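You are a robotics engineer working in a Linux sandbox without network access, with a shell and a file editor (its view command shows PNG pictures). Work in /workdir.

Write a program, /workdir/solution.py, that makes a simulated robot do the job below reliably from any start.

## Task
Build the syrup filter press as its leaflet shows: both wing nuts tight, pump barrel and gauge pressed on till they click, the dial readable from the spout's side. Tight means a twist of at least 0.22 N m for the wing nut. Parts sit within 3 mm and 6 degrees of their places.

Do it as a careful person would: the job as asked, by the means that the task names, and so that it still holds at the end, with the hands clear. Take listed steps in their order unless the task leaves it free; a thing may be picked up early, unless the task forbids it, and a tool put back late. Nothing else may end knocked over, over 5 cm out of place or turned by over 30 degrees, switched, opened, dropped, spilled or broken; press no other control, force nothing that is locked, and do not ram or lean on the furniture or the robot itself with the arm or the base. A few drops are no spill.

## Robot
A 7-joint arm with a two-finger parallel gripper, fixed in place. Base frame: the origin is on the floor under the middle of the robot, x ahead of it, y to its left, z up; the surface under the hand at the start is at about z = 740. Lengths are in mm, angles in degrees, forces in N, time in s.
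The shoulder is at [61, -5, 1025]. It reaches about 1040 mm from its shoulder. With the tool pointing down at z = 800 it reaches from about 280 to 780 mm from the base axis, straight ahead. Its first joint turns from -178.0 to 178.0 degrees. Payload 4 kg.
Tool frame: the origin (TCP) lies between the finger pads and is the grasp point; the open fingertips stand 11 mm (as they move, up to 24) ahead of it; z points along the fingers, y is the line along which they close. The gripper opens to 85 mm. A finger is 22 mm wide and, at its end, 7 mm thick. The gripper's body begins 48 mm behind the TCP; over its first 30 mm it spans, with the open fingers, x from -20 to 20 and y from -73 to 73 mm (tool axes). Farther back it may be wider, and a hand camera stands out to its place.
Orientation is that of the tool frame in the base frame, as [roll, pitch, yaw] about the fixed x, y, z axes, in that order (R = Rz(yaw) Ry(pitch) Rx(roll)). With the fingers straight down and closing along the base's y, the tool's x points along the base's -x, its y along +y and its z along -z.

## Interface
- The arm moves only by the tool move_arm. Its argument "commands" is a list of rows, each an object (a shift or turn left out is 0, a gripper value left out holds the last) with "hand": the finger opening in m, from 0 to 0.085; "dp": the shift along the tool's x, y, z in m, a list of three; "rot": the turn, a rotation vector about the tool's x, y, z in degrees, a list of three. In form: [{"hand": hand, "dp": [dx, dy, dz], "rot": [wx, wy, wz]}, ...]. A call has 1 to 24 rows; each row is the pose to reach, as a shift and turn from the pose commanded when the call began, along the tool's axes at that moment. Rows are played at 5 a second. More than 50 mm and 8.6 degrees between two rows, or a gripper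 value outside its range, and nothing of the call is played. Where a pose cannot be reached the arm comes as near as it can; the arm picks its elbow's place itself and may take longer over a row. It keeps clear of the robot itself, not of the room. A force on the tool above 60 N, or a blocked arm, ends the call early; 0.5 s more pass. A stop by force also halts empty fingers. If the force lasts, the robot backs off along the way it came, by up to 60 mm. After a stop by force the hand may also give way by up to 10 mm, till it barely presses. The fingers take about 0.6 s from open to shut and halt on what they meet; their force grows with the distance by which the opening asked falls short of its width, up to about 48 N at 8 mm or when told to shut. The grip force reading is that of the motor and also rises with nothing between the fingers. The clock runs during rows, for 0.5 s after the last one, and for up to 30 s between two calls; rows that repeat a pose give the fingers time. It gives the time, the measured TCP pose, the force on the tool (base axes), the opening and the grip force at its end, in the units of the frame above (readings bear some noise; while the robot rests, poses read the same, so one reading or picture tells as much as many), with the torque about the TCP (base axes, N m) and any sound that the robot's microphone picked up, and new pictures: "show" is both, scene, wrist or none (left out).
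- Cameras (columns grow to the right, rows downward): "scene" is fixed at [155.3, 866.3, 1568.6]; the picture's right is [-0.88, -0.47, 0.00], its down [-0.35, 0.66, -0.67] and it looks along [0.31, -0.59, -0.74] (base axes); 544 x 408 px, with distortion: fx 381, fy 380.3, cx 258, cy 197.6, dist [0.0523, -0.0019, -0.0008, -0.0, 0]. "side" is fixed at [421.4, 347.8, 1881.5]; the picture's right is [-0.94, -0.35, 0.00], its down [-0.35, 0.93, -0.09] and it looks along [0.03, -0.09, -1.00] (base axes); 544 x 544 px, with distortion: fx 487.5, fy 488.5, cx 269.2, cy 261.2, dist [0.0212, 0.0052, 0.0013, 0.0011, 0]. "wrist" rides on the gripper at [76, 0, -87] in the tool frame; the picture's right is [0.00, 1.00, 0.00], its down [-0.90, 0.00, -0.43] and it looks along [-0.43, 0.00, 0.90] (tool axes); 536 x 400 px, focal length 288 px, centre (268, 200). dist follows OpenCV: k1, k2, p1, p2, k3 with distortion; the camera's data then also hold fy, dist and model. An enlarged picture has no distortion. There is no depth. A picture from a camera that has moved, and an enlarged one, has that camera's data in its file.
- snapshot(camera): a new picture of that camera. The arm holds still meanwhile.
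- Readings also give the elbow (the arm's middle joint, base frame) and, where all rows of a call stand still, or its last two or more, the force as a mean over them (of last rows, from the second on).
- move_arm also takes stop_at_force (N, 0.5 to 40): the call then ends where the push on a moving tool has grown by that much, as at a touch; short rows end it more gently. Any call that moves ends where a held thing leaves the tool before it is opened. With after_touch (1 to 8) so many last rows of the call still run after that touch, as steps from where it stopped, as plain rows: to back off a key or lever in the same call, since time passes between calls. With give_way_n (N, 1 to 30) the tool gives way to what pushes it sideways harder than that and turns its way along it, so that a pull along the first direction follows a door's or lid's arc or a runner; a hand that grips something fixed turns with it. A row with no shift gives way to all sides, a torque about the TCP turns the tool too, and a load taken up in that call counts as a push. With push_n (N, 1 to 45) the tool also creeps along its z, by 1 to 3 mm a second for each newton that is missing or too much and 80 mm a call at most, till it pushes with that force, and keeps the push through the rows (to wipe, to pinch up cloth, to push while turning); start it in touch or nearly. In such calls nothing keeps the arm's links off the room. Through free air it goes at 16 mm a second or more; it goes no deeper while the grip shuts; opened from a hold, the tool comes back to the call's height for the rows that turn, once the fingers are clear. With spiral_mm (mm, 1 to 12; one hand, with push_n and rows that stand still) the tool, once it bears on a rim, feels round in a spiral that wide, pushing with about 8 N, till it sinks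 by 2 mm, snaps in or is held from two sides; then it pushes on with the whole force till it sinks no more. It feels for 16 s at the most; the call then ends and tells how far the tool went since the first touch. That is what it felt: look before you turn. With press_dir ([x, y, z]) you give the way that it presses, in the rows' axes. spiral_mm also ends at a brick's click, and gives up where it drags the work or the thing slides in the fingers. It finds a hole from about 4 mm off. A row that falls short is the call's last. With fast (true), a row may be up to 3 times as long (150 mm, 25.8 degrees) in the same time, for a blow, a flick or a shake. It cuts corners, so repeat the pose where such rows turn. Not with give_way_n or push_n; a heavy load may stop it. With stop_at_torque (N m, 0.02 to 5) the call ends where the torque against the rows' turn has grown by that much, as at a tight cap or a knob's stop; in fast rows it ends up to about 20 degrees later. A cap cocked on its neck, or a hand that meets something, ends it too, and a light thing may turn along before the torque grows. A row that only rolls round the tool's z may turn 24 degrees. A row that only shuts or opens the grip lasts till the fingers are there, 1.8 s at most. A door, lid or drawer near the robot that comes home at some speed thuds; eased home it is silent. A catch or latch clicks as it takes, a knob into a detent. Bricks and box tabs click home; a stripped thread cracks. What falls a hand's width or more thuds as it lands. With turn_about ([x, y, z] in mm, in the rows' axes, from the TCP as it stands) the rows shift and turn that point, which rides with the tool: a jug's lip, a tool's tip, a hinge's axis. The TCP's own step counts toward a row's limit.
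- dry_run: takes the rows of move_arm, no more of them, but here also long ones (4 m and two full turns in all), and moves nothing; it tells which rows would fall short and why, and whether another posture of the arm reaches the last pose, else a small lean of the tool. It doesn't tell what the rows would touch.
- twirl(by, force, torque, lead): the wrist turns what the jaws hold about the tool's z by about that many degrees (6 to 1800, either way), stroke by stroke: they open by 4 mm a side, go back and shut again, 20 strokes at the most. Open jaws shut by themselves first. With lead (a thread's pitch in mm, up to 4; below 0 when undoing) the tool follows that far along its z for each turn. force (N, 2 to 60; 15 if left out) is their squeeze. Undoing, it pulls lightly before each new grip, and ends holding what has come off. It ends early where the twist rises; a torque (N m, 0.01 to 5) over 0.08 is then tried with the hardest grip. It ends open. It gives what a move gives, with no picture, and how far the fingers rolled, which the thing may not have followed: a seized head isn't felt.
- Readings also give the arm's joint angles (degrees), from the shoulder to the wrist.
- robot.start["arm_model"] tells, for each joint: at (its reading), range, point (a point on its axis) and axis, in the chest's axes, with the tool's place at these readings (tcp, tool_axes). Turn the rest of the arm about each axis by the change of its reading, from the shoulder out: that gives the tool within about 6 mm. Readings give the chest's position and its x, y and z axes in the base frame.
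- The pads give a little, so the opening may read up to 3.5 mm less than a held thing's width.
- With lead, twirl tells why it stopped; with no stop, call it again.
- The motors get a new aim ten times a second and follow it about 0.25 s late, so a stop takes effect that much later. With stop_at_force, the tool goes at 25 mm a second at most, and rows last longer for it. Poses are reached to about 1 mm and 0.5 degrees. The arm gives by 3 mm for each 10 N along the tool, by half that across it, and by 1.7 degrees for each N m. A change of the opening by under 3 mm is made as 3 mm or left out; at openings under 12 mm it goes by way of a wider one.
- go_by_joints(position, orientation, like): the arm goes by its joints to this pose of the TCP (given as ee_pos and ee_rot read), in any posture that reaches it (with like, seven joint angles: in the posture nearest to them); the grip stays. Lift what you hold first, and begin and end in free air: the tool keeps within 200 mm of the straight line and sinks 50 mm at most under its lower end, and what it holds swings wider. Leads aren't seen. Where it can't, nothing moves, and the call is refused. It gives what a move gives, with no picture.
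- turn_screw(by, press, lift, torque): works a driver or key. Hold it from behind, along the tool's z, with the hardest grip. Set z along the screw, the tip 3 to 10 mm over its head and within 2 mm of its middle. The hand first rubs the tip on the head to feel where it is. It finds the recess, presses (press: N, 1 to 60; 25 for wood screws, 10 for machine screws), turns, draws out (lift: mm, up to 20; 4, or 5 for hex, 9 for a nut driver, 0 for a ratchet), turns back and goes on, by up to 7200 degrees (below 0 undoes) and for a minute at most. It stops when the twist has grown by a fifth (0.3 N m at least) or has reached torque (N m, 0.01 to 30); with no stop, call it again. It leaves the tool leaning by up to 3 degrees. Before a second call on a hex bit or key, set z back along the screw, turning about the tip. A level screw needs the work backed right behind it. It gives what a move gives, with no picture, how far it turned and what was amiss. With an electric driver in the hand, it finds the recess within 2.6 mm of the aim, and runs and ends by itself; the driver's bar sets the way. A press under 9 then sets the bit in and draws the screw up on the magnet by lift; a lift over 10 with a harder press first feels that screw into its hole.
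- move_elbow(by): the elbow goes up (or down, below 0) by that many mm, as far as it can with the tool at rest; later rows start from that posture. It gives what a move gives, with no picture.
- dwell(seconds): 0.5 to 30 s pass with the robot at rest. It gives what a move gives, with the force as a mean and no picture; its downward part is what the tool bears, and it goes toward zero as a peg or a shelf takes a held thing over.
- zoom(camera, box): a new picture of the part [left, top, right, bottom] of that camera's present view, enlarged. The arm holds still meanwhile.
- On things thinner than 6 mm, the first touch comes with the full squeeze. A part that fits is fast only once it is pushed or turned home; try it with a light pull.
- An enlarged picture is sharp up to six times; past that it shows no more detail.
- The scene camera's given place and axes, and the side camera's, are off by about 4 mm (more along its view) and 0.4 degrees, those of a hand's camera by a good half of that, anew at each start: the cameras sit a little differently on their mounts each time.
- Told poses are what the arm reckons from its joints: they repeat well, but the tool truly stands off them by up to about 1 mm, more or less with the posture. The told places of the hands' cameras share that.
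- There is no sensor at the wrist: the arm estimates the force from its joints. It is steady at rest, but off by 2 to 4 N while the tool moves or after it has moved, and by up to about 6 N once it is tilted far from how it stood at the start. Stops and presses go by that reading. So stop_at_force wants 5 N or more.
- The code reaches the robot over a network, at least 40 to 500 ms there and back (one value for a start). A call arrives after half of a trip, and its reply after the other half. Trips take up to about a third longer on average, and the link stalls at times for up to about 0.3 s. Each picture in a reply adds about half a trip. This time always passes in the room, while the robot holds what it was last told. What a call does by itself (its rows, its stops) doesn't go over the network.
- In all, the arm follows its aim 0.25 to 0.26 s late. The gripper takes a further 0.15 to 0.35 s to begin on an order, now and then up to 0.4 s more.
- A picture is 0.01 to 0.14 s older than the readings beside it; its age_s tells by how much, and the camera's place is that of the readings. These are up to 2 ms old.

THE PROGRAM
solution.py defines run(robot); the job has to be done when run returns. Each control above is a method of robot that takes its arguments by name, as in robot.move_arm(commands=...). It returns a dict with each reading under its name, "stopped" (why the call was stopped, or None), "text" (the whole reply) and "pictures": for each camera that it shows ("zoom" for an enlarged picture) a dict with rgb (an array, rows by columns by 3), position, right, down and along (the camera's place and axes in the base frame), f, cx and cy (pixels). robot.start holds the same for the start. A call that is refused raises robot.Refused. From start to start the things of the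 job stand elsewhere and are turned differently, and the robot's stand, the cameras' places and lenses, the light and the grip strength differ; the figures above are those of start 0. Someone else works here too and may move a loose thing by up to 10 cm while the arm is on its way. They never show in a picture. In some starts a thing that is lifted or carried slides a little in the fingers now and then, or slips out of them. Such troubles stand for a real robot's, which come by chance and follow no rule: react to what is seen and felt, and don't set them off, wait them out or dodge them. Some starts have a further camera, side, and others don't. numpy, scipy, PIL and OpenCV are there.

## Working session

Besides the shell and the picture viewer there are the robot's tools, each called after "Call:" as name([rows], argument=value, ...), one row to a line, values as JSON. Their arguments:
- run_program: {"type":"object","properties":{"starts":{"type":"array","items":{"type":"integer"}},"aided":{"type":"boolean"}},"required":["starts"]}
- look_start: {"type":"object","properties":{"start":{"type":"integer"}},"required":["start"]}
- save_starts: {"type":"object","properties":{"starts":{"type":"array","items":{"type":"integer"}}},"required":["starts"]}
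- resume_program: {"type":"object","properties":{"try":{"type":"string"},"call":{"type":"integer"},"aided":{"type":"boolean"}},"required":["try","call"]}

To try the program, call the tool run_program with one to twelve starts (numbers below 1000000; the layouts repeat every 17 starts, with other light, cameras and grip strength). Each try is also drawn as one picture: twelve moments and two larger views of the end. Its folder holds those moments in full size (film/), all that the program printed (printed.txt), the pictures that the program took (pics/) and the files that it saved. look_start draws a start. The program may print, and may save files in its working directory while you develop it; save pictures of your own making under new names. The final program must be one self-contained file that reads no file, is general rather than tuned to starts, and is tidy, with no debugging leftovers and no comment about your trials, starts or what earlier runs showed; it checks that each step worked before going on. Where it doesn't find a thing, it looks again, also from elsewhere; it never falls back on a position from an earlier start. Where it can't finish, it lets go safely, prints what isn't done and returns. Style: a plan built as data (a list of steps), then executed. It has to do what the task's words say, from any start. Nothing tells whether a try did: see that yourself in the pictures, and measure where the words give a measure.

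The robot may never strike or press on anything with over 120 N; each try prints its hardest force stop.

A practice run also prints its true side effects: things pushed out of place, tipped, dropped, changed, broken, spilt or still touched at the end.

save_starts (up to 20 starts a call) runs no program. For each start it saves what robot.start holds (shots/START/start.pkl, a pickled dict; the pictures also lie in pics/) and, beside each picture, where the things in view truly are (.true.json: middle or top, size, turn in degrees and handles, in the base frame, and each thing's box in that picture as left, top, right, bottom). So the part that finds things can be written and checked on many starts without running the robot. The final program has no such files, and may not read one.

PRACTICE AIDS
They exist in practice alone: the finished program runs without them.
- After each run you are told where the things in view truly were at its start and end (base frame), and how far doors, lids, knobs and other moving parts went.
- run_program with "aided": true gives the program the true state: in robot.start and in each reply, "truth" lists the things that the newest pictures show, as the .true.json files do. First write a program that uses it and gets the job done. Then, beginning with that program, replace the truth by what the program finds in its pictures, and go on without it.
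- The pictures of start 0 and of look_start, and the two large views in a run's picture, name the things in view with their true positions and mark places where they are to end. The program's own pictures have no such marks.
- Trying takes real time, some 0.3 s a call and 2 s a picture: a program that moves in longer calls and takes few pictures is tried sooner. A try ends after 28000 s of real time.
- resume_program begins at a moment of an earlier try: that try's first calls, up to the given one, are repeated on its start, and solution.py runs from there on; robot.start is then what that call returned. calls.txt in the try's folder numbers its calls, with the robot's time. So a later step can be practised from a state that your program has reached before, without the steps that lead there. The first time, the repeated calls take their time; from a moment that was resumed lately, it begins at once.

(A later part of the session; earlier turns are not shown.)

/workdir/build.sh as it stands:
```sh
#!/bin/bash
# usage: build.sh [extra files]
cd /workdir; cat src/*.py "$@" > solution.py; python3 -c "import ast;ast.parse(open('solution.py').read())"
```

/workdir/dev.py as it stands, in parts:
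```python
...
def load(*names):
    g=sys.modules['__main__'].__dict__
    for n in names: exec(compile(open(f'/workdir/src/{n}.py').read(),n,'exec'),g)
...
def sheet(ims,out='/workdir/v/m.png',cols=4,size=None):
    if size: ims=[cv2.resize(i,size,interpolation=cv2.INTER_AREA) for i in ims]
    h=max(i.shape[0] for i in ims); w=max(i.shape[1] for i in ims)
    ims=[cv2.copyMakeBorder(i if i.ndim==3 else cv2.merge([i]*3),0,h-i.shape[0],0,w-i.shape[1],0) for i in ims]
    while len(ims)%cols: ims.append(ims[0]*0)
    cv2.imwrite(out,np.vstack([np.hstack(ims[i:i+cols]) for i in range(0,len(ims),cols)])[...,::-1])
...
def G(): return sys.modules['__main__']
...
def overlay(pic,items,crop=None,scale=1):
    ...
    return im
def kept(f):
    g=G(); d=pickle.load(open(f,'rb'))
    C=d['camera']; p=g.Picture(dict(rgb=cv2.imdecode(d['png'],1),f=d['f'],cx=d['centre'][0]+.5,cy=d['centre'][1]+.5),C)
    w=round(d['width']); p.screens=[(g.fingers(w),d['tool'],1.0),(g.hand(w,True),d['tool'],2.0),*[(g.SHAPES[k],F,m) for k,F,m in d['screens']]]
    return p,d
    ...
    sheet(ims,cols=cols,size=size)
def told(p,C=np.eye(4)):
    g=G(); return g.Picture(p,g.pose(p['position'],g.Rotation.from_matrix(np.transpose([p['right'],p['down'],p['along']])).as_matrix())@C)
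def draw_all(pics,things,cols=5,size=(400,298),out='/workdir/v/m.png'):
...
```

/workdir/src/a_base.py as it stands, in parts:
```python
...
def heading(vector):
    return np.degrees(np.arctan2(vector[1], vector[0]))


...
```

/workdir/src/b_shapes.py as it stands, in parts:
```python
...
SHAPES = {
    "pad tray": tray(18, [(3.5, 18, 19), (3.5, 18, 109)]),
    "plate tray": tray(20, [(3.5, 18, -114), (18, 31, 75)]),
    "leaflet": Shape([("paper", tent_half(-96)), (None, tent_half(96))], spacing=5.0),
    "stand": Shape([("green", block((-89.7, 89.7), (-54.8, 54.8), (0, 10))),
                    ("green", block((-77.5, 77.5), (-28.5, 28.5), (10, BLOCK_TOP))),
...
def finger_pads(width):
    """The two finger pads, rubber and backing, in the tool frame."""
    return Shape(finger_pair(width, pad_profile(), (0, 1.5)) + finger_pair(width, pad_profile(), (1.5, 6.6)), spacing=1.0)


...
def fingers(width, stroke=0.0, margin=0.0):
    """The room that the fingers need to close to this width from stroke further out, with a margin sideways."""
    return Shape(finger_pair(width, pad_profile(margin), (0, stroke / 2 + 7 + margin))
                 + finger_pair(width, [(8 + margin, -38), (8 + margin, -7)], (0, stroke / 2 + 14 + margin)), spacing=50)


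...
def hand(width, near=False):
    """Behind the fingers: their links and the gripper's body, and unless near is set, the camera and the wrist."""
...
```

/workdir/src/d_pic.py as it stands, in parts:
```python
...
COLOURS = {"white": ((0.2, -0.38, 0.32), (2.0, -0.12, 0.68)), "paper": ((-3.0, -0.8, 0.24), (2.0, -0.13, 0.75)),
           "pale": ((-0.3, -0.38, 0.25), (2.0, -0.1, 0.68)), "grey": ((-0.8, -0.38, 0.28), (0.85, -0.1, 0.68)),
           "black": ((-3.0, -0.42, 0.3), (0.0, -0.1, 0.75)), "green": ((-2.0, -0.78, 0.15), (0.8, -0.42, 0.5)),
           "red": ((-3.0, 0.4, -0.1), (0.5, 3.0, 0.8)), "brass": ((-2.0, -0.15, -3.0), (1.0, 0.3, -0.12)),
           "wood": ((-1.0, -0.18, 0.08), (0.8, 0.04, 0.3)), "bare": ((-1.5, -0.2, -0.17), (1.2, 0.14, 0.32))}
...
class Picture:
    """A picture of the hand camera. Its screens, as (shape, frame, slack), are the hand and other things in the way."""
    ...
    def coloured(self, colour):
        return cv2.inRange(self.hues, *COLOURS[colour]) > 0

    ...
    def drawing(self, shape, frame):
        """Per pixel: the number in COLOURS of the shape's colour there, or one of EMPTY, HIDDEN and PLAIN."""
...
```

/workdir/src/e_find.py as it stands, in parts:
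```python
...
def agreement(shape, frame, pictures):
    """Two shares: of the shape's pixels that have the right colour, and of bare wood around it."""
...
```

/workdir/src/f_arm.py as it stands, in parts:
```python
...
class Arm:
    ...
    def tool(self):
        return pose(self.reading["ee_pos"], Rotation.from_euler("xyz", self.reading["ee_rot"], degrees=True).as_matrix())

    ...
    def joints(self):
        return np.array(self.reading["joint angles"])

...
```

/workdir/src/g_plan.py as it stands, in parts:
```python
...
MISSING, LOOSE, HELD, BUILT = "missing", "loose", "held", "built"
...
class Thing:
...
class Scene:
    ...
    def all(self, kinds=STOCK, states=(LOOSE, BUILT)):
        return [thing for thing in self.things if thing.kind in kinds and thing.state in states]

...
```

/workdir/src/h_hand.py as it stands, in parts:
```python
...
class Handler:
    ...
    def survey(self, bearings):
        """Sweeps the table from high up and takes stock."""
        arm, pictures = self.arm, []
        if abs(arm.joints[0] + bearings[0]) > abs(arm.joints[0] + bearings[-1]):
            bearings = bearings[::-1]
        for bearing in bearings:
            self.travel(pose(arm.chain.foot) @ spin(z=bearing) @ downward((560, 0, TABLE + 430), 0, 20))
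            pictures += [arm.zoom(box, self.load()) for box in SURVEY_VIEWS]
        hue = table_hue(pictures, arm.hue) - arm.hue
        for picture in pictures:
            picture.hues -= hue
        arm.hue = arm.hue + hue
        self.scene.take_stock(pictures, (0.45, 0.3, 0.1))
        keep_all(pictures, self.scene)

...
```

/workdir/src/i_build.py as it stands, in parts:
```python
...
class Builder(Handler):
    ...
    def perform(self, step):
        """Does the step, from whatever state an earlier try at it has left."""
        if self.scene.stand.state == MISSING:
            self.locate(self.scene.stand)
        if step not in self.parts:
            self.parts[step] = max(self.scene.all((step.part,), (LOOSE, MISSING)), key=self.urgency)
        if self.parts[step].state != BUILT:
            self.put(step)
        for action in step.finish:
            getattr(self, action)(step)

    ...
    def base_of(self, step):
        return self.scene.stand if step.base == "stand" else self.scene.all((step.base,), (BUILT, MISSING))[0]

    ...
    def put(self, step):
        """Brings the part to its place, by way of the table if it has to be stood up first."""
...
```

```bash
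        """Whether the step's part was last seen in its place, or at most by rest above it."""
        thing, seats = self.parts[step], self.seats(step)
        x, y, z = (thing.frame - seats[0])[:3, 3]
        turn = min(apart(seat, thing.frame)[1] for seat in seats) if step.part in YAWS else thing.tilt
        log("sits", step.name, np.array([x, y, z]), turn, thing.tilt)
        return np.hypot(x, y) < 3 and -4 < z < rest + 3 and turn < (4 if step.part in YAWS else 8)

    # putting a part on

    def put(self, step):
        """Brings the part to its place, by way of the table if it has to be stood up first."""
        thing = self.parts[step]
        for _ in range(8):
            if not self.held:
                picture = self.locate(thing)
                if thing.kind == "gauge":
                    thing.frame = dial_up(thing.frame, picture)
                if self.sits(step, REST.get(step.part, 0)):
                    thing.state = BUILT
                    return
                if not self.take(thing, picture, self.seats(step)):
                    self.make_room(thing)
            ready = self.held is thing and self.pinch.firm
            seat = self.choose_goal(self.seats(step), seating=True) if ready else None
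            if seat is None:
                self.set_down()
            else:
                self.put_on(step, seat)
        raise Trouble(f"the {step.name} does not stay in its place")

    def put_on(self, step, seat):
        """Lines the held part up with its guide, slides it down and lets go."""
        scene, base, entry = self.scene, self.base_of(step), GUIDE_TOP[step.base] - step.place[2]
        hover = shift(z=entry + 24) @ seat @ inverse(self.in_hand)
        pictures, close_ups = [], []
        sides = sorted((hover @ shift(y=side) for side in (-80, 80)), key=lambda side: apart(side, self.arm.tool)[0])
        for side in sides:
            if np.isfinite(strain(self.arm.chain, side)[1][0]):
                self.travel(side)
                pictures.append(self.snap(scene.stand))
                close_ups += [self.snap(base)] if base is not scene.stand else []
        scene.measure(scene.stand, pictures, STAND_DOUBT)
        if close_ups:
            scene.measure(base, close_ups, [1, 1, 1, 0.3, 0.3, 1])
        seat = min(self.seats(step), key=lambda other: apart(other, seat)[1])
        self.travel(shift(z=entry + 20) @ seat @ inverse(self.in_hand))
        if not self.measure_held():
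            self.set_down()
            return
        for height in (12, 6, 3):
            self.bring(shift(z=entry + height) @ seat, stride=5, stop_at_force=10)
        log("over", (self.held.frame - seat)[:3, 3] - [0, 0, entry], turn_of(self.held.frame @ inverse(seat)), self.arm.force)
        self.slide_down(seat, 5.5 if step.part in PLATES else REST.get(step.part, 0) + 2)
        self.let_go()
        self.go(above(self.arm.tool, 12), above(self.arm.tool, 70), stride=12)

    def slide_down(self, seat, slack):
        """Lowers the held part till it is within slack of the seat; where it catches, the hand feels its way."""
        arm, seat, last = self.arm, seat.copy(), np.inf
        for _ in range(8):
            stopped = self.bring(shift(z=-3) @ seat, stride=3, stop_at_force=8)
            height = (self.held.frame - seat)[2, 3]
            log("slide", why(stopped), (self.held.frame - seat)[:3, 3], arm.force)
            if height < slack:
                return
            if height > last - 1:
                reply = arm.call("move_arm", commands=[{"hand": arm.opening / 1000}] * 4, push_n=12, spiral_mm=3, press_dir=list(-arm.tool[2, :3]))
                log("spiral", reply["stopped"], (arm.tool @ self.in_hand - seat)[:3, 3], arm.force)
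                seat[:2, 3] = (arm.tool @ self.in_hand)[:2, 3]
            last = height
        raise Trouble(f"the {self.held.kind} does not slide down")

    # finishing

    def look_again(self, step, turns=(0,)):
        """Draws the hand up and measures the stand and the step's part."""
        scene, thing = self.scene, self.parts[step]
        self.go(above(self.arm.tool, 15), stride=8)
        self.go(shift(z=thing.corners[:, 2].max() + 75 - self.arm.tool[2, 3]) @ self.arm.tool)
        scene.measure(scene.stand, [self.snap(scene.stand)], STAND_DOUBT)
        scene.measure(thing, [self.snap(thing)], [1, 1, 3, 1, 1, 12 if len(turns) > 1 else 3], turns)

    def straddle(self, step, turn, opening, tips):
        """Lowers the open fingers round the nut, their line at turn to its wings, till the tips are that high on it."""
        arm, nut = self.arm, self.parts[step]
        place = [*self.seats(step)[0, :2, 3], nut.frame[2, 3] + tips + fingertip(opening)]
        tools = np.array([downward(place, heading(nut.frame[:3, 1]) + turn + half) for half in (0, 180)])
        joints, cost = strain(arm.chain, tools)
        tool = tools[np.argmin(cost + np.abs(joints[:, 6] - 70) / 50)]  # the last joint needs room to turn
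        arm.opening = opening
        self.travel(above(tool, 45))
        self.go(above(tool, 25))
        stopped = arm.move(tool, stride=3, stop_at_force=8)
        log("straddle", why(stopped), (arm.tool - tool)[:3, 3], arm.joints[6])
        if apart(arm.tool, tool)[0] > 2.5:
            raise Trouble("the fingers did not get round the wing nut")

    def screw_down(self, step):
        """Spins the nut down its rod till it bears on the head plate."""
        for _ in range(8):
            self.straddle(step, 0, 48, 10)
            stopped = self.arm.call("twirl", by=1800, force=15, torque=0.3, lead=1.25)["stopped"]
            log("twirl", stopped, self.arm.reading["text"][-150:].replace("\n", " "), self.arm.joints[6], self.arm.width)
            self.arm.grip(max(self.arm.width, 48))
            self.look_again(step, range(0, 180, 20))
            if self.sits(step) and "torque" in (stopped or ""):
                return
        raise Trouble(f"the {step.name} does not screw down")

    def tighten_nuts(self, _):
        for step in self.parts:
            if step.part == "nut":
                self.tighten(step)

    def tighten(self, step):
        """Turns the nut with the fingers as a key against its wings, till the twist is well above what is asked."""
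        arm = self.arm
        self.straddle(step, 90, 21, 6)
        start = arm.tool
        for turn in range(20, 120, 4):
            arm.move(start @ spin(z=turn))
            log("key", turn, turn_of(inverse(start) @ arm.tool)[2], arm.reading["wrist_torque"][2], arm.force)
            if abs(arm.reading["wrist_torque"][2]) > 0.6:
                break
        self.go(arm.tool @ spin(z=-20))
        self.look_again(step, range(0, 180, 20))

    def press_home(self, step):
        """Presses on the part's rim with the fingertips, harder and harder, till it clicks."""
        arm, thing = self.arm, self.parts[step]
        arm.opening = 23
        top = [*self.seats(step)[0, :2, 3], thing.corners[:, 2].max() + fingertip(23)]
        yaw = heading(self.scene.stand.frame[:3, 0])
        tool = shift(z=-15) @ self.easiest([shift(z=15) @ downward(top, yaw + half) for half in (0, 180)] )
        self.travel(shift(z=25) @ tool)
        self.go(shift(z=8) @ tool)
        stopped = arm.move(shift(z=-5) @ tool, stride=2, stop_at_force=6)
        log("touch", why(stopped), (arm.tool - tool)[:3, 3], arm.force)
        clicked = False
        for force in range(10, 50, 5):
            reply = arm.call("move_arm", commands=[{"hand": arm.opening / 1000}] * 5, push_n=force)
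            log("push", force, (arm.tool - tool)[:3, 3], arm.force)
            clicked = bool(reply.get("heard"))
            if clicked:
                break
        self.go(shift(z=20) @ tool, stride=8)
        arm.grip(60)
        self.look_again(step)
        if not (clicked and self.sits(step)):
            raise Trouble(f"the {step.name} did not click home")

    def leave(self):
        """Puts down whatever is still held and takes the hand well away from everything."""
        self.recover()
        if self.held:
            self.set_down()
        self.travel(self.raised(self.arm.tool, TABLE + 320)[0])


def attempt(builder, action, *arguments):
    """Tries the action till it works; returns what went wrong last if it never does."""
    problem = None
    for _ in range(TRIES):
        try:
            if problem:
                builder.recover()
            action(*arguments)
            return None
        except (Trouble, builder.arm.robot.Refused) as trouble:
            problem = trouble
            log("TROUBLE", trouble)
    return problem


def run(robot):
    builder = Builder(robot)
    dev_start(builder)
    problem, left = attempt(builder, builder.prepare), list(PLAN)
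    while left and not problem:
        log("=====", left[0].name)
        problem = attempt(builder, builder.perform, left[0])
        if not problem:
            left.pop(0)
            checkpoint(builder, len(PLAN) - len(left))
    attempt(builder, builder.leave)
    if problem:
        print(f"Stopped, as {problem}. Not done: {', '.join(step.name for step in left)}.")
    else:
        print("The filter press is built.")
EOF
python3 - <<'EOF'
def sub(f,a,b,n=1):
    s=open(f).read(); assert a in s,(f,a); open(f,'w').write(s.replace(a,b) if n==0 else s.replace(a,b,n))
f='/workdir/src/e_find.py'
sub(f,'''def table_hue(pictures):
    """The colour of the table top, which is the yellowest large surface in view."""
    hues = np.vstack([picture.hues[::4, ::4].reshape(-1, 3) for picture in pictures])''','''def table_hue(pictures, taken_off):
    """The colour of the table top, which is the yellowest large surface in view."""
    hues = np.vstack([picture.hues[::4, ::4].reshape(-1, 3) for picture in pictures]) + taken_off''')
sub(f,'''"""The gauge's pose turned about its axis as its red needle shows; None if the needle does not show."""''','''"""The gauge's pose turned about its axis as its red needle shows, if that does show."""''')
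sub(f,'''weights=weights) - NEEDLE)
    return None''','''weights=weights) - NEEDLE)
    return frame''')
sub(f,'''    """The tray poses that put the most of these plates into its slots."""
''','''    """The tray poses that put the most of these plates into its slots."""
    if not plates:
        return np.zeros((0, 4, 4))
''')
sub(f,'''    def rough(self''','''    def likeliest(self, frames, count):
        return list(frames[np.argsort(-self.explained(frames, self.pictures))[:count]]) if len(frames) else []

    def rough(self''')
sub('/workdir/src/b_shapes.py','''# Each part's frame has''','''def joined(members):
    """One shape from several, each given with its frame."""
    return Shape([(solid.colour, carry(frame, solid.corners)) for shape, frame in members for solid in shape.solids],
                 [(colour, carry(frame, outline), side) for shape, frame in members for colour, outline, side in shape.marks],
                 spacing=2.5)


# Each part's frame has''')
sub('/workdir/src/a_base.py','''def downward(''','''def levelled(frame):
    return pose(frame[:3, 3]) @ spin(z=heading(frame[:3, 0]))


def downward(''')
EOF
cat > x_dev.py <<'EOF'
import pickle as _pk, time as _tm
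_B=[None]
def log(*a):
    def f(x):
        if isinstance(x,np.ndarray): return '['+' '.join('%.1f'%v for v in x.ravel())+']'
        if isinstance(x,(float,np.floating)): return '%.2f'%x
        return str(x)
    open('log.txt','a').write('%5.0f '%(_B[0].arm.reading['clock'] if _B[0] else 0)+' '.join(map(f,a))+'\n')
_N=[0]
def _name(s): return next((k for k,v in SHAPES.items() if v is s),'')
def _pack(picture):
    return dict(png=cv2.imencode('.jpg',picture.rgb,[1,96,cv2.IMWRITE_JPEG_SAMPLING_FACTOR,cv2.IMWRITE_JPEG_SAMPLING_FACTOR_444])[1],f=picture.f,centre=picture.centre,camera=picture.camera,tool=picture.hand[0][1] if picture.hand else np.eye(4),width=_B[0].arm.width,hue=_B[0].arm.hue,
       screens=[(_name(s),F,m) for s,F,m in picture.screens if _name(s)])
def keep(picture,shape,frame):
    _N[0]+=1
    _pk.dump(dict(_pack(picture),kind=_name(shape),frame=frame,clock=_B[0].arm.reading['clock']),open('k%03d.pkl'%_N[0],'wb'))
    with open('log.txt','rb+') as f: f.seek(-1,2); f.write(b' k%d\n'%_N[0])
def keep_all(pictures,scene):
    _N[0]+=1
    _pk.dump(dict(pics=[_pack(p) for p in pictures],things=[(t.kind,t.frame,t.state) for t in scene.things]),open('s%03d.pkl'%_N[0],'wb')); log('stock s%d'%_N[0],[t.kind for t in scene.things if t.state==MISSING])
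_CALLS=[0]
_call=Arm.call
def _counted(self,control,**a):
    r=_call(self,control,**a); _CALLS[0]+=1
    if r.get('heard'): log('   HEARD',r.get('heard'))
    s=r.get('stopped')
    if s and why(s)!='TOUCH' and control!='twirl' and 'spiral_mm' not in a: log('   STOP',control,s[:150])
    return r
Arm.call=_counted
def why(s): return 'TOUCH' if s and 'as much as was asked' in s else s
def dev_start(b): _B[0]=b
def checkpoint(h,name):
    a=h.arm; th=h.scene.things
    st=dict(things=[(t.kind,t.frame,t.state) for t in th],mount=a.mount,hue=a.hue,opening=a.opening,reading={k:v for k,v in a.reading.items() if k not in('pictures','truth','text','arm_model')},
        view=dict(shape=a.view.rgb.shape,f=a.view.f,cx=a.view.centre[0]+.5,cy=a.view.centre[1]+.5),chain=a.chain.__dict__,held=th.index(h.held) if h.held else None,in_hand=h.in_hand,pinch=h.pinch.__dict__ if h.pinch else None,calls=_CALLS[0],
        parts={PLAN.index(s):th.index(t) for s,t in h.parts.items()},extra={k:v for k,v in h.__dict__.items() if k not in('arm','scene','held','pinch','in_hand','parts')})
    _pk.dump(st,open('cp_%s.pkl'%name,'wb')); log('CHECKPOINT',name,'call',_CALLS[0],'cpu %.0f'%_tm.process_time())
def restore(robot,blob):
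    import zlib,base64
    st=_pk.loads(zlib.decompress(base64.b64decode(blob)))
    _init=Arm.__init__; Arm.__init__=lambda s,r:None; h=Builder(robot); Arm.__init__=_init; a=h.arm; _B[0]=h
    a.robot=robot; a.reading=dict(st['reading']); a.reading.update(robot.start); a.chain=Chain.__new__(Chain); a.chain.__dict__=st['chain']; a.opening=st['opening']; a.mount=st['mount']; a.hue=st['hue']; a.aim=a.tool
    a.view=Picture(dict(st['view'],rgb=np.zeros(st['view']['shape'],'u1')),np.eye(4))
    th=h.scene.things
    for t,(k,F,s) in zip(th,st['things']): t.frame,t.state=F,s
    h.held=None if st['held'] is None else th[st['held']]; h.in_hand=st['in_hand']; h.pinch=Pinch(**st['pinch']) if st['pinch'] else None; _CALLS[0]=st['calls']
    h.parts={PLAN[i]:th[j] for i,j in st['parts'].items()}
    return h
EOF
cat blob.py; ./build.sh x_dev.py && python3 -c "
import time;t=time.time();exec(open('solution.py').read());print(time.time()-t)"; cat runs/006_start*/../013*/calls.txt 2>/dev/null | head -5; python3 -c "
import pickle;d=pickle.load(open('shots/0/start.pkl','rb'));print(d['arm_model']['axis'],d['arm_model']['range'])"
```

```text
import sys,zlib,base64,pickle
b=open(sys.argv[1],'rb').read(); print('BLOB=%r'%base64.b64encode(zlib.compress(b)).decode()); print('resume at call',pickle.loads(b)['calls'],file=sys.stderr)
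0.6746094226837158
1 1.3 s move_arm
2 1.4 s zoom
3 1.5 s zoom
4 2.6 s move_arm
5 9.4 s go_by_joints
[[0.0, 0.0, 1.0], [-0.112, 0.9937, 0.0], [-0.4645, -0.0523, -0.884], [0.4948, 0.8125, -0.3081], [-0.8204, 0.5537, 0.1428], [0.5596, 0.8288, 0.0011], [-0.0016, -0.0002, 1.0]] [[-175.0, 175.0], [-126.0, 126.0], [-175.0, 175.0], [2.0, 145.0], [-175.0, 175.0], [-117.0, 117.0], [-175.0, 175.0]]
```

```bash
cd /workdir && cat > sub.py <<'EOF'
import glob
def sub(a,b,n=1):
    fs=[f for f in sorted(glob.glob('/workdir/src/*.py')) if a in open(f).read()]
    assert len(fs)==1 or (n==0 and fs),(fs,a)
    for f in fs:
        s=open(f).read(); assert n==0 or s.count(a)==1,('many',a); open(f,'w').write(s.replace(a,b))
def cut(a,z,b):
    """replace from a up to (not including) z"""
    fs=[f for f in sorted(glob.glob('/workdir/src/*.py')) if a in open(f).read()]; assert len(fs)==1,(fs,a)
    s=open(fs[0]).read(); assert s.count(a)==1,('many',a); i=s.index(a); j=s.index(z,i+1) if z else len(s); open(fs[0],'w').write(s[:i]+b+s[j:])
EOF
python3 - <<'EOF'
from sub import *
sub("if abs(arm.joints[0] + bearings[0]) > abs(arm.joints[0] + bearings[-1]):","if heading(arm.tool[:3, 3]) > np.mean(bearings):")
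sub('''            self.parts[step] = max(self.scene.all((step.part,), (LOOSE, MISSING)), key=self.urgency)
        if self.parts[step].state != BUILT:
            self.put(step)
''','''            spare = [thing for thing in self.scene.things if thing.kind == step.part and thing not in self.parts.values()]
            self.parts[step] = max(spare, key=self.urgency)
        for begun, thing in self.parts.items():
            if thing.state != BUILT:
                self.put(begun)
''')
sub('''self.scene.all((step.base,), (BUILT, MISSING))[0]''','''next(thing for thing in self.scene.things if thing.kind == step.base)''')
sub('''return self.scene.stand if step.base == "stand" else next''','return next')
EOF
./build.sh x_dev.py
```

```text
(no output)
```

Call:
run_program(starts=[0,1])

```text
start 0: the program ran to its end; ended at 1291 s after 906 calls; force stops 0; side effects: none; picture: runs/014_start0/film.png
truly, at the start (base frame, mm): filter press stand middle [541.0, 213.0, 809.0], turned -4.0 degrees; filter pad middle [428.0, 647.0, 760.0], turned 0.0 degrees; open frame middle [361.0, 69.0, 764.0], turned -8.0 degrees; filter pad middle [428.0, 559.0, 760.0], turned 0.0 degrees; waffle plate middle [393.0, -110.0, 764.0], turned 7.0 degrees; filter pad middle [428.0, 471.0, 760.0], turned 0.0 degrees; open frame middle [566.0, -205.0, 757.0], turned -31.0 degrees; filter pad middle [428.0, 383.0, 760.0], turned 0.0 degrees; head plate middle [383.0, -23.0, 771.0], turned 7.0 degrees; pump plunger middle [616.0, -47.0, 792.0], turned 84.0 degrees; wing nut middle [576.0, 612.0, 755.0], turned -111.0 degrees; wing nut middle [558.0, 405.0, 757.0], turned -90.0 degrees; pump barrel middle [517.0, -88.0, 762.0], turned -88.0 degrees; pressure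 gauge middle [504.0, 63.0, 760.0], turned -83.0 degrees; press plate tray middle [430.0, -61.0, 750.0], turned -83.0 degrees
truly, at the end (base frame, mm): filter press stand middle [541.0, 213.0, 809.0], turned -4.0 degrees; filter pad middle [541.0, 213.0, 809.0], turned -3.0 degrees; open frame middle [372.0, 196.0, 746.0], turned 90.0 degrees; filter pad middle [428.0, 559.0, 760.0], turned 0.0 degrees; waffle plate middle [542.0, 214.0, 818.0], turned -4.0 degrees; filter pad middle [541.0, 214.0, 792.0], turned -4.0 degrees; open frame middle [541.0, 214.0, 801.0], turned -4.0 degrees; filter pad middle [541.0, 213.0, 826.0], turned -4.0 degrees; head plate middle [383.0, -23.0, 771.0], turned 7.0 degrees; pump plunger middle [616.0, -47.0, 792.0], turned 84.0 degrees; wing nut middle [575.0, 609.0, 755.0], turned -111.0 degrees; wing nut middle [558.0, 405.0, 757.0], turned -90.0 degrees; pump barrel middle [517.0, -88.0, 763.0], turned -88.0 degrees; pressure gauge middle [504.0, 63.0, 760.0], turned -83.0 degrees; press plate tray middle [430.0, -61.0, 750.0], turned -83.0 degrees
Stopped, as the stand was not found. Not done: second frame, fourth pad, head plate, first wing nut, second wing nut, gauge, pump barrel, plunger.

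start 1: the program ran to its end; ended at 419 s after 258 calls; force stops 0; side effects: none; picture: runs/014_start1/film.png
truly, at the start (base frame, mm): filter press stand middle [434.0, 187.0, 809.0], turned 158.0 degrees; filter pad middle [378.0, 597.0, 760.0], turned 0.0 degrees; open frame middle [378.0, 27.0, 764.0], turned 0.0 degrees; filter pad middle [378.0, 509.0, 760.0], turned 0.0 degrees; waffle plate middle [378.0, -149.0, 764.0], turned 0.0 degrees; filter pad middle [378.0, 421.0, 760.0], turned 0.0 degrees; open frame middle [432.0, -257.0, 761.0], turned -22.0 degrees; filter pad middle [378.0, 333.0, 760.0], turned 0.0 degrees; head plate middle [378.0, -61.0, 771.0], turned 0.0 degrees; pump plunger middle [566.0, -181.0, 792.0], turned -87.0 degrees; wing nut middle [526.0, 481.0, 755.0], turned -95.0 degrees; wing nut middle [510.0, 328.0, 755.0], turned 122.0 degrees; pump barrel middle [582.0, -92.0, 756.0], turned 13.0 degrees; pressure gauge middle [494.0, -21.0, 760.0], turned -170.0 degrees; press plate tray middle [420.0, -105.0, 750.0], turned -90.0 degrees; filter press leaflet middle [709.0, 202.0, 873.0], turned -87.0 degrees
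truly, at the end (base frame, mm): filter press stand middle [434.0, 187.0, 809.0], turned 158.0 degrees; filter pad middle [378.0, 597.0, 760.0], turned 0.0 degrees; open frame middle [378.0, 27.0, 764.0], turned 0.0 degrees; filter pad middle [378.0, 509.0, 760.0], turned 0.0 degrees; waffle plate middle [378.0, -149.0, 764.0], turned 0.0 degrees; filter pad middle [393.0, 100.0, 749.0], turned -13.0 degrees; open frame middle [434.0, 187.0, 801.0], turned -22.0 degrees; filter pad middle [434.0, 186.0, 792.0], turned -22.0 degrees; head plate middle [378.0, -61.0, 771.0], turned 0.0 degrees; pump plunger middle [566.0, -181.0, 792.0], turned -87.0 degrees; wing nut middle [526.0, 484.0, 755.0], turned -95.0 degrees; wing nut middle [510.0, 328.0, 755.0], turned 122.0 degrees; pump barrel middle [582.0, -92.0, 756.0], turned 13.0 degrees; pressure gauge middle [504.0, -36.0, 760.0], turned -180.0 degrees; press plate tray middle [420.0, -105.0, 750.0], turned -90.0 degrees; filter press leaflet middle [709.0, 202.0, 873.0], turned -87.0 degrees
Stopped, as there is no room to take the pad. Not done: second pad, waffle plate, third pad, second frame, fourth pad, head plate, first wing nut, second wing nut, gauge, pump barrel, plunger.
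```

```bash
cd /workdir && ls runs/014_start0 | head -8; sed -n 1,75p runs/014_start0/log.txt | cut -c1-150; grep -n "TROUBLE\|=====\|STOP\|HEARD\|CHECK" runs/014_start0/log.txt | cut -c1-170
```

```text
calls.txt
cp_1.pkl
cp_2.pkl
cp_3.pkl
cp_4.pkl
cp_5.pkl
film
film.png
    3 mount [76.6 -1.9 -90.5] [-19.8 -20.0 88.1]
   37 search stand 0.51 [541.2 214.7 739.4] 0.13
   37 search pad 0.67 [428.3 384.3 758.9] 1.22
   37 search pad 0.74 [427.5 560.5 758.7] 5.63
   37 search pad 0.66 [427.5 471.7 757.5] 6.89
   37 search pad 0.76 [427.7 648.0 759.2] 2.29
   37 search leaflet 0.59 [771.0 207.6 740.1] 0.05
   37 search head 0.47 [383.8 -21.5 758.2] 0.20
   37 search waffle 0.60 [393.4 -109.0 756.6] 0.72
   37 search frame 0.56 [566.1 -203.9 750.8] 8.09
   37 search frame 0.27 [360.9 70.7 758.3] 1.10
   37 search plunger 0.57 [617.4 -45.0 739.8] 0.36
   37 search barrel 0.54 [557.4 -86.5 761.3] 89.36
   37 search gauge 0.53 [504.1 65.1 748.4] 2.47
   37 search nut 0.77 [587.5 608.7 755.2] 93.56
   37 search nut 0.58 [558.4 406.6 745.6] 2.05
   37 search pad tray 0.26 [470.9 513.8 739.8] 0.02
   37 search plate tray 0.19 [433.8 -60.7 740.6] 0.05
   37 search frame 0.27 [360.9 70.7 758.3] 1.10
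   37 search frame 0.27 [360.9 70.7 758.3] 1.10
   37 stock s1 []
   37 ===== first pad
   72 search pad 0.72 [428.1 471.8 758.8] 0.54 k2
   72 sits first pad [-113.2 257.1 -30.6] 3.65 0.54
   72 grip pad 58.00 True slant 0.26 [0.1 -0.0 17.5]
   82 measure pad 0.71 [0.1 -0.2 -0.4] [-0.1 -0.0 0.0] k3
   82 grip pad 58.00 True slant 0.20 [0.1 0.0 17.5]
   84 measure pad 0.90 [-0.2 -0.0 0.2] [-0.4 -0.5 0.0] k4
   88 at grip None [-0.3 -0.5 -0.0] [2.7 0.0 1.8]
   90 gripped 58.00 46.70 [2.1 0.6 1.7]
   91 held pad 0.38 [0.8 0.1 -0.0] [-0.2 -0.1 0.3] k5
   98 measure stand 0.72 [-0.2 -0.7 0.5] [0.0 -0.1 -0.2] k6
  100 held pad 0.75 [-0.1 0.0 -0.0] [-0.1 -0.0 0.0] k7
  104 over [-0.3 -0.5 2.7] [-0.0 0.0 -0.2] [0.4 -1.1 1.9]
  111 slide TOUCH [0.2 -0.1 1.7] [0.7 0.0 4.2]
  116 search pad 0.68 [541.4 214.2 792.5] 0.95 k8
  116 sits first pad [0.5 0.2 2.7] 0.97 0.95
  116 CHECKPOINT 1 call 74 cpu 70
  116 ===== first frame
  122 search frame 0.79 [565.3 -204.9 751.1] 8.54 k9
  122 sits first frame [24.4 -418.9 -43.8] 28.26 8.54
  122 grip frame 58.00 True slant 1.46 [12.9 0.0 20.3]
  125 measure frame 0.76 [0.4 0.2 0.6] [0.7 -0.9 -0.1] k10
  125 grip frame 58.00 True slant 0.44 [13.0 0.0 20.3]
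  127 measure frame 0.87 [0.1 0.2 0.2] [0.4 -0.3 -0.1] k11
  131 at grip None [-0.6 0.2 -0.0] [0.2 -0.9 2.6]
  132 gripped 58.00 38.50 [0.4 -1.2 2.6]
  134 held frame 0.88 [-0.0 0.1 0.2] [0.7 -0.2 0.1] k12
  141 measure stand 0.61 [-0.1 -0.2 0.8] [0.1 0.0 0.1] k13
  142 held frame 0.74 [0.2 0.1 0.6] [-0.8 0.4 -0.2] k14
  146 over [0.2 0.3 2.8] [0.1 0.3 0.1] [1.0 0.5 1.3]
  154 slide None [0.2 -0.1 -0.5] [1.6 0.1 6.5]
  159   confirm nut 0.21 0.92 0.99
  159 search nut 0.28 [562.3 388.2 759.0] 52.91
  159 search nut 0.28 [562.3 388.2 759.0] 52.91
  159 search frame 0.27 [541.7 213.2 796.8] 0.97 k15
  159 sits first frame [0.7 -0.5 1.2] 0.98 0.97
  159 CHECKPOINT 2 call 107 cpu 73
  159 ===== second pad
  165   confirm pad 0.80 4.73 2.53
  165   confirm nut 0.68 6.00 5.40
  165 search nut 0.00 [557.9 405.8 746.3] 1.06
  165 search nut 0.00 [557.9 405.8 746.3] 1.06
  165 search pad 0.86 [427.8 647.7 759.5] 0.59 k16
  165 sits second pad [-113.1 434.0 -48.1] 3.84 0.59
  165 grip pad 58.00 True slant 10.01 [18.2 0.0 19.7]
  173 measure pad 0.78 [-0.0 0.1 -0.1] [0.2 -0.4 0.0] k17
  173 grip pad 58.00 True slant 10.02 [18.0 0.0 19.7]
  175 measure pad 0.87 [-0.3 -0.1 -0.3] [-0.1 -0.3 -0.1] k18
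  179 at grip None [0.2 0.1 0.2] [0.1 0.3 1.6]
  181 gripped 58.00 46.90 [0.2 0.3 1.6]
  183 held pad 0.50 [0.2 -0.2 0.6] [-0.1 -0.3 -0.1] k19
  191 measure stand 0.69 [0.2 0.0 -0.2] [-0.0 -0.1 -0.1] k20
  193 held pad 0.50 [0.1 0.0 -0.1] [-0.4 0.1 -0.0] k21
  197 over [-0.6 0.2 3.2] [0.2 -0.0 -0.1] [0.8 -0.4 3.2]
22:   37 ===== first pad
38:  116 CHECKPOINT 1 call 74 cpu 70
39:  116 ===== first frame
58:  159 CHECKPOINT 2 call 107 cpu 73
59:  159 ===== second pad
96:  241 TROUBLE the fingers missed the pad
119:  300 CHECKPOINT 3 call 201 cpu 86
120:  300 ===== waffle plate
137:  346 CHECKPOINT 4 call 236 cpu 89
138:  346 ===== third pad
145:  355 TROUBLE the pad is not where it was
162:  398 CHECKPOINT 5 call 276 cpu 94
163:  398 ===== second frame
174:  427 TROUBLE the stand is not where it was
209:  598 TROUBLE the stand was not found
240:  765 TROUBLE the stand was not found
271:  935 TROUBLE the stand was not found
303: 1101 TROUBLE the stand was not found
336: 1265 TROUBLE the stand was not found
```

```bash
cd /workdir && sed -n '76,118p;138,152p;163,192p' runs/014_start0/log.txt | cut -c1-150
cat > kv.py <<'EOF'
from dev import *
load('a_base','b_shapes','c_kin','d_pic','e_find','g_plan')
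# kv.py run n n n ... [p] [cN] [sN] ; a survey: kv.py run S12
a=sys.argv[1:]; run=sorted(glob.glob('runs/*'+a[0]))[-1]
cols=[int(x[1:]) for x in a if x[0]=='c' and x[1:].isdigit()]; s=[int(x[1:]) for x in a[1:] if x[0]=='s' and x[1:].isdigit()]
if a[1][0]=='S':
    d=pickle.load(open('%s/s%03d.pkl'%(run,int(a[1][1:])),'rb')); pics=[unpack(p) for p in d['pics']]
    draw_all(pics[0::2]+pics[1::2],[Thing(*t) for t in d['things'] if t[2] in('loose','built')])
else: show(['%s/k%03d.pkl'%(run,int(x)) for x in a[1:] if x.isdigit()],cols=cols[0] if cols else 3,size=(s[0],s[0]*400//536) if s else None,pads='p' in a,raw='r' in a)
EOF
python3 - <<'EOF'
s=open('dev.py').read()
i=s.index('def kept(f)'); j=s.index('def told(')
s=s[:i]+'''def unpack(d):
    g=G(); w=round(d['width'])
    p=g.Picture(dict(rgb=cv2.imdecode(d['png'],1),f=d['f'],cx=d['centre'][0]+.5,cy=d['centre'][1]+.5),d['camera'],[(g.fingers(w),d['tool'],1.0),(g.hand(w,True),d['tool'],2.0)])
    p.screens=p.hand+[(g.SHAPES[k],F,m) for k,F,m in d['screens']]; p.hues-=d['hue']
    return p
def kept(f):
    d=pickle.load(open(f,'rb')); return unpack(d),d
def show(files,cols=3,size=None,pads=False,raw=False):
    g=G(); ims=[]
    for f in files:
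        p,d=kept(f); im=overlay(p,[(g.SHAPES[d['kind']],d['frame'],(255,0,0))] if d['kind'] and not raw else [])
        if pads: p.screens=[]; p.rgb=im; im=overlay(p,[(g.finger_pads(d['width']),d['tool'],(0,255,0))])
        cv2.putText(im,f[-8:-4],(4,16),0,.55,(0,0,255),2); ims.append(im)
    sheet(ims,cols=cols,size=size)
'''+s[j:]
open('dev.py','w').write(s)
EOF
python3 kv.py 014_start0 5 15 19 22 23 24 25 26 27 s420
```

```text
  204 slide None [0.6 0.2 0.2] [-0.2 -1.9 7.6]
  209 search nut 0.27 [557.8 406.9 745.5] 1.13
  209 search nut 0.27 [557.8 406.9 745.5] 1.13
  209 search pad 0.09 [542.0 213.7 809.2] 1.48 k22
  218   confirm head 0.72 4.07 1.87
  218 search pad 0.73 [541.6 215.1 811.4] 4.37
  218 search nut 0.00 [557.9 405.8 746.3] 1.06
  218 search nut 0.00 [557.9 405.8 746.3] 1.06
  218 search pad 0.00 [541.8 214.3 807.1] 5.05 k23
  227   confirm nut 0.62 4.64 6.38
  227 search pad 0.75 [542.4 213.5 814.7] 3.74
  227 search nut 0.77 [560.2 392.8 762.7] 55.92
  227 search pad 0.89 [542.1 213.9 810.9] 2.24 k24
  227 sits second pad [1.2 0.0 3.9] 2.27 2.24
  227 grip pad 58.00 True slant 1.27 [-0.5 0.0 18.9]
  231 measure pad 0.60 [-0.0 0.2 -1.6] [0.4 0.9 0.1] k25
  231 grip pad 58.00 True slant 1.61 [-0.3 0.0 20.0]
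  233 measure pad 0.78 [-0.2 -0.1 -1.0] [-0.7 0.4 0.3] k26
  238 at grip None [-0.1 0.4 -0.6] [0.3 -0.7 1.4]
  240 gripped 49.60 1.40 [1.0 -2.7 7.3]
  241 TROUBLE the fingers missed the pad
  249 search pad 0.18 [542.5 214.9 809.7] 1.20 k27
  257   confirm stand 0.33 0.47 0.08
  257   confirm nut 0.11 1.49 2.81
  257 search pad 0.73 [542.3 214.3 809.6] 2.62
  257 search nut 0.11 [560.7 393.1 759.2] 54.02
  257 search nut 0.11 [560.7 393.1 759.2] 54.02
  257 search pad 0.32 [541.7 213.9 809.4] 6.85 k28
  257 sits second pad [0.4 0.1 2.6] 6.90 6.85
  257 grip pad 58.00 True slant 5.61 [-16.3 0.0 20.9]
  267 measure pad 0.69 [0.8 0.7 -1.4] [-4.9 4.3 1.1] k29
  267 grip pad 58.00 True slant 0.44 [0.0 0.0 20.0]
  269 measure pad 0.91 [-0.3 0.0 0.2] [-0.3 -0.3 -0.1] k30
  273 at grip None [0.1 -0.1 0.2] [0.9 -0.3 3.0]
  275 gripped 58.00 47.30 [0.7 0.7 1.6]
  276 held pad 0.68 [-0.1 0.1 0.7] [-0.5 -0.1 -0.4] k31
  282 measure stand 0.65 [-0.3 0.4 0.6] [0.0 0.0 0.2] k32
  284 held pad 0.82 [0.0 -0.0 0.0] [-0.3 -0.2 0.0] k33
  288 over [0.1 0.3 3.1] [-0.1 0.1 0.0] [0.2 -0.6 1.0]
  295 slide None [0.3 -0.5 -0.0] [-0.1 -1.0 9.5]
  300 search nut 0.53 [561.0 393.2 760.7] 56.02
  300 search pad 0.57 [542.1 213.8 809.6] 0.94 k34
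  300 sits second pad [1.0 -0.3 2.1] 0.94 0.94
  346 ===== third pad
  351 search pad 0.90 [428.3 383.7 759.6] 0.52 k42
  351 sits third pad [-112.7 169.7 -64.9] 3.63 0.52
  351 grip pad 58.00 True slant 0.33 [-0.1 -0.0 19.0]
  354 measure pad 0.63 [-0.1 -0.1 -0.2] [-0.2 0.0 -0.0] k43
  354 grip pad 58.00 True slant 0.15 [-0.1 0.0 19.0]
  355 measure pad 0.01 [0.1 -0.1 -0.5] [-0.1 0.1 -0.0] k44
  355 TROUBLE the pad is not where it was
  365 search pad 0.82 [428.8 383.9 763.5] 1.70
  365 search pad 0.88 [428.5 383.9 760.4] 1.19 k45
  365 sits third pad [-112.4 169.9 -64.1] 3.80 1.19
  365 grip pad 58.00 True slant 0.43 [-0.3 0.0 17.5]
  369 measure pad 0.77 [-0.1 -0.3 -0.8] [-0.3 0.6 0.0] k46
  369 grip pad 58.00 True slant 0.73 [-0.1 -0.0 17.5]
  370 measure pad 0.72 [-0.2 -0.1 -0.7] [0.3 0.1 -0.0] k47
  398 ===== second frame
  404 search frame 0.80 [361.1 69.5 757.3] 2.99 k52
  404 sits second frame [-179.9 -144.4 -72.0] 5.04 2.99
  404 grip frame 58.00 True slant 2.97 [30.1 0.0 23.5]
  411 measure frame 0.79 [-0.0 0.2 0.5] [0.8 -0.4 0.1] k53
  411 grip frame 58.00 True slant 2.09 [30.0 0.0 23.5]
  413 measure frame 0.85 [-0.2 0.1 0.1] [0.8 -0.1 0.0] k54
  417 at grip None [-0.3 0.1 0.3] [0.6 -1.6 1.9]
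  419 gripped 58.00 38.70 [0.7 -1.4 2.1]
  420 held frame 0.84 [-0.0 -0.0 0.2] [0.4 -0.2 0.1] k55
  427 measure stand 0.00 [-0.0 -0.2 -0.2] [-0.0 0.0 -0.1] k56
  427 TROUBLE the stand is not where it was
  433   confirm nut 0.22 1.15 4.38
  433 search stand 0.00 [130.7 154.0 740.0] 0.00
  433 search nut 0.59 [559.3 395.5 760.2] 61.78
  433 search stand 0.00 [130.7 154.0 740.0] 0.00
  433 search stand 0.00 [541.1 214.1 740.4] 0.14 k57
  444 search stand 0.00 [541.1 214.1 740.4] 0.14
  444 search stand 0.00 [541.1 214.1 740.4] 0.14
  444 search stand 0.00 [541.1 214.1 740.4] 0.14 k58
  453 search stand 0.00 [132.6 265.8 740.0] 0.00
  453 search stand 0.00 [132.6 265.8 740.0] 0.00
  453 search stand 0.00 [541.1 214.1 740.4] 0.14 k59
  485   confirm pad 0.61 6.43 2.79
  485   confirm nut 0.10 1.50 0.98
  485 search stand 0.10 [540.4 214.5 740.3] 0.13
  485 search nut 0.63 [559.3 405.3 743.2] 3.96
  485 stock s60 []
  505 search stand 0.00 [540.4 214.5 740.3] 0.13 k61
  513 search stand 0.00 [128.0 272.2 740.0] 0.00
```

View /workdir/v/m.png

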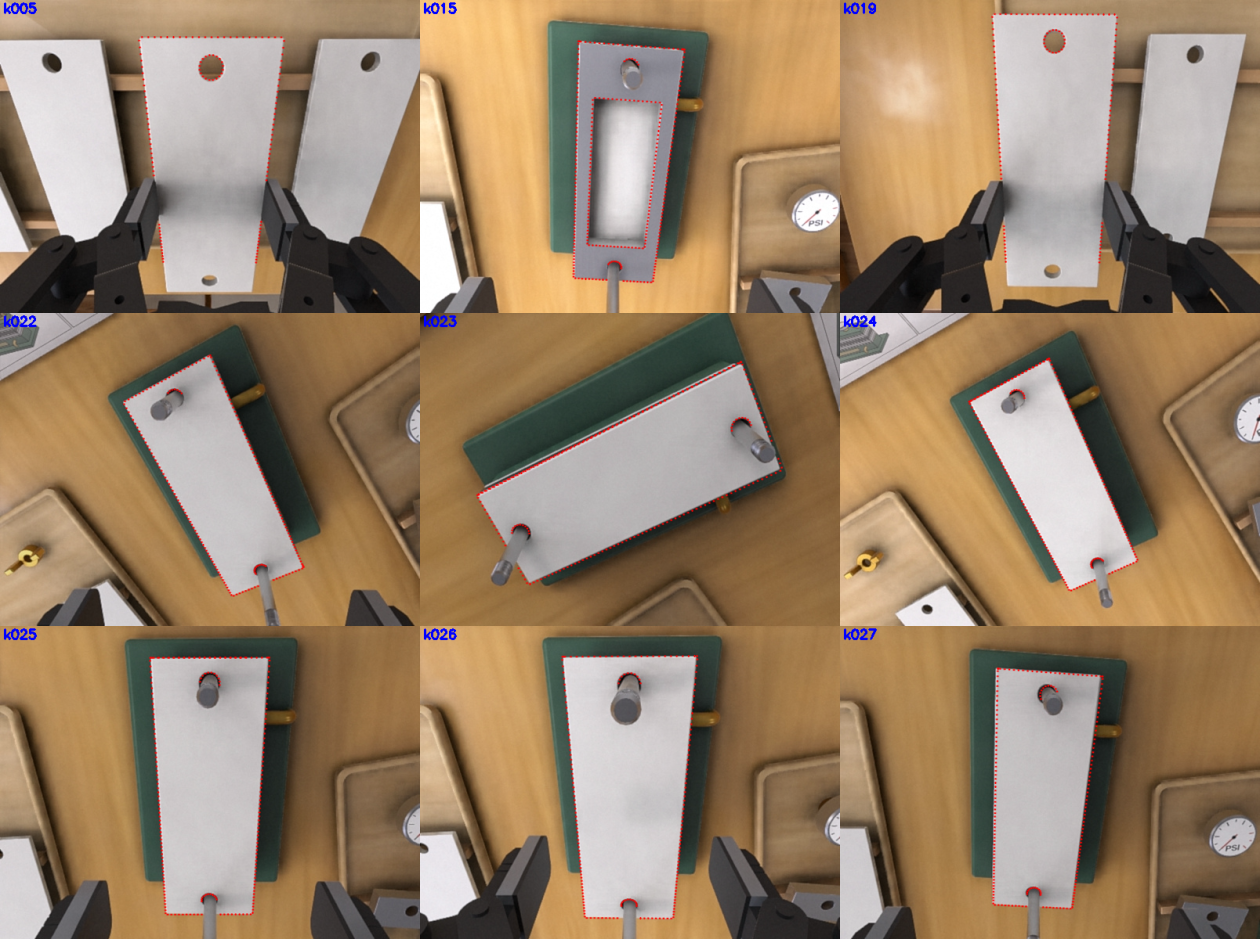

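```bash
cd /workdir && cat > t_c.py <<'EOF'
from dev import *
load('a_base','b_shapes','c_kin','d_pic','e_find','g_plan')
run=sorted(glob.glob('runs/*'+sys.argv[1]))[-1]
for n in sys.argv[2:]:
    p,d=kept('%s/k%03d.pkl'%(run,int(n))); sh=SHAPES[d['kind']]
    dr=p.drawing(sh,d['frame']); out=''
    for i,c in enumerate(COLOURS):
        m=cv2.erode(np.uint8(dr==i),np.ones((3,3)))>0
        if m.any(): out+=' %s n%d ok%.2f %s %s'%(c,m.sum(),p.coloured(c)[m].mean(),np.percentile(p.hues[m],10,axis=0),np.percentile(p.hues[m],90,axis=0))
    h=p.hues.reshape(-1,3); t=h[(h[:,2]<.15)&(h[:,1]<.2)&(h[:,1]>-.15)]
    print(n,d['kind'],out,'table',np.median(t,axis=0) if len(t) else '',np.array(agreement(sh,d['frame'],[p])))
print(d['hue'],np.exp(d['hue'][0]))
EOF
python3 t_c.py 014_start0 2 5 15 22 23 24 27 42 43 44 32 56 57; python3 kv.py 014_start0 42 43 44 32 56 57 s420
```

```text
2 pad  white n54366 ok0.98 [ 0.26 -0.25  0.46] [ 0.3  -0.24  0.47] table [-0.21  0.01 -0.04] [1. 1.]
5 pad  white n43722 ok0.60 [ 0.02 -0.25  0.45] [ 0.29 -0.23  0.47] table [-0.3   0.01 -0.01] [0.63 1.  ]
15 frame  grey n17781 ok1.00 [-0.11 -0.26  0.51] [-0.   -0.24  0.53] table [ 0.06 -0.01  0.01] [1. 1.]
22 pad  white n29850 ok0.72 [ 0.12 -0.25  0.46] [ 0.25 -0.24  0.47] table [-0.25  0.    0.  ] [0.74 1.  ]
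23 pad  white n47330 ok0.02 [ 0.07 -0.25  0.46] [ 0.17 -0.24  0.47] table [-0.37  0.01 -0.01] [0.04 1.  ]
24 pad  white n27278 ok0.96 [ 0.27 -0.25  0.46] [ 0.38 -0.24  0.47] table [-0.11  0.   -0.  ] [0.98 1.  ]
27 pad  white n33166 ok0.50 [ 0.09 -0.25  0.46] [ 0.22 -0.24  0.47] table [-0.31  0.01 -0.01] [0.55 0.99]
42 pad  white n34977 ok0.98 [ 0.29 -0.25  0.46] [ 0.31 -0.24  0.47] table [-0.16  0.01 -0.03] [1.   0.99]
43 pad  white n41584 ok0.72 [ 0.19 -0.25  0.46] [ 0.22 -0.24  0.47] table [-0.29  0.01 -0.03] [0.85 0.98]
44 pad  white n46192 ok0.05 [ 0.11 -0.25  0.46] [ 0.19 -0.24  0.47] table [-0.35  0.02 -0.03] [0.09 0.99]
32 stand  green n2918 ok0.92 [-0.72 -0.52  0.31] [-0.31 -0.43  0.37] table [ 0.01 -0.01  0.03] [0.98 1.  ]
56 stand  table [-0.05 -0.01  0.02] [0. 1.]
57 stand  table [-0.2  0.   0. ] [0. 1.]
[ 5.07  0.26 -0.46] 158.917184901991
```

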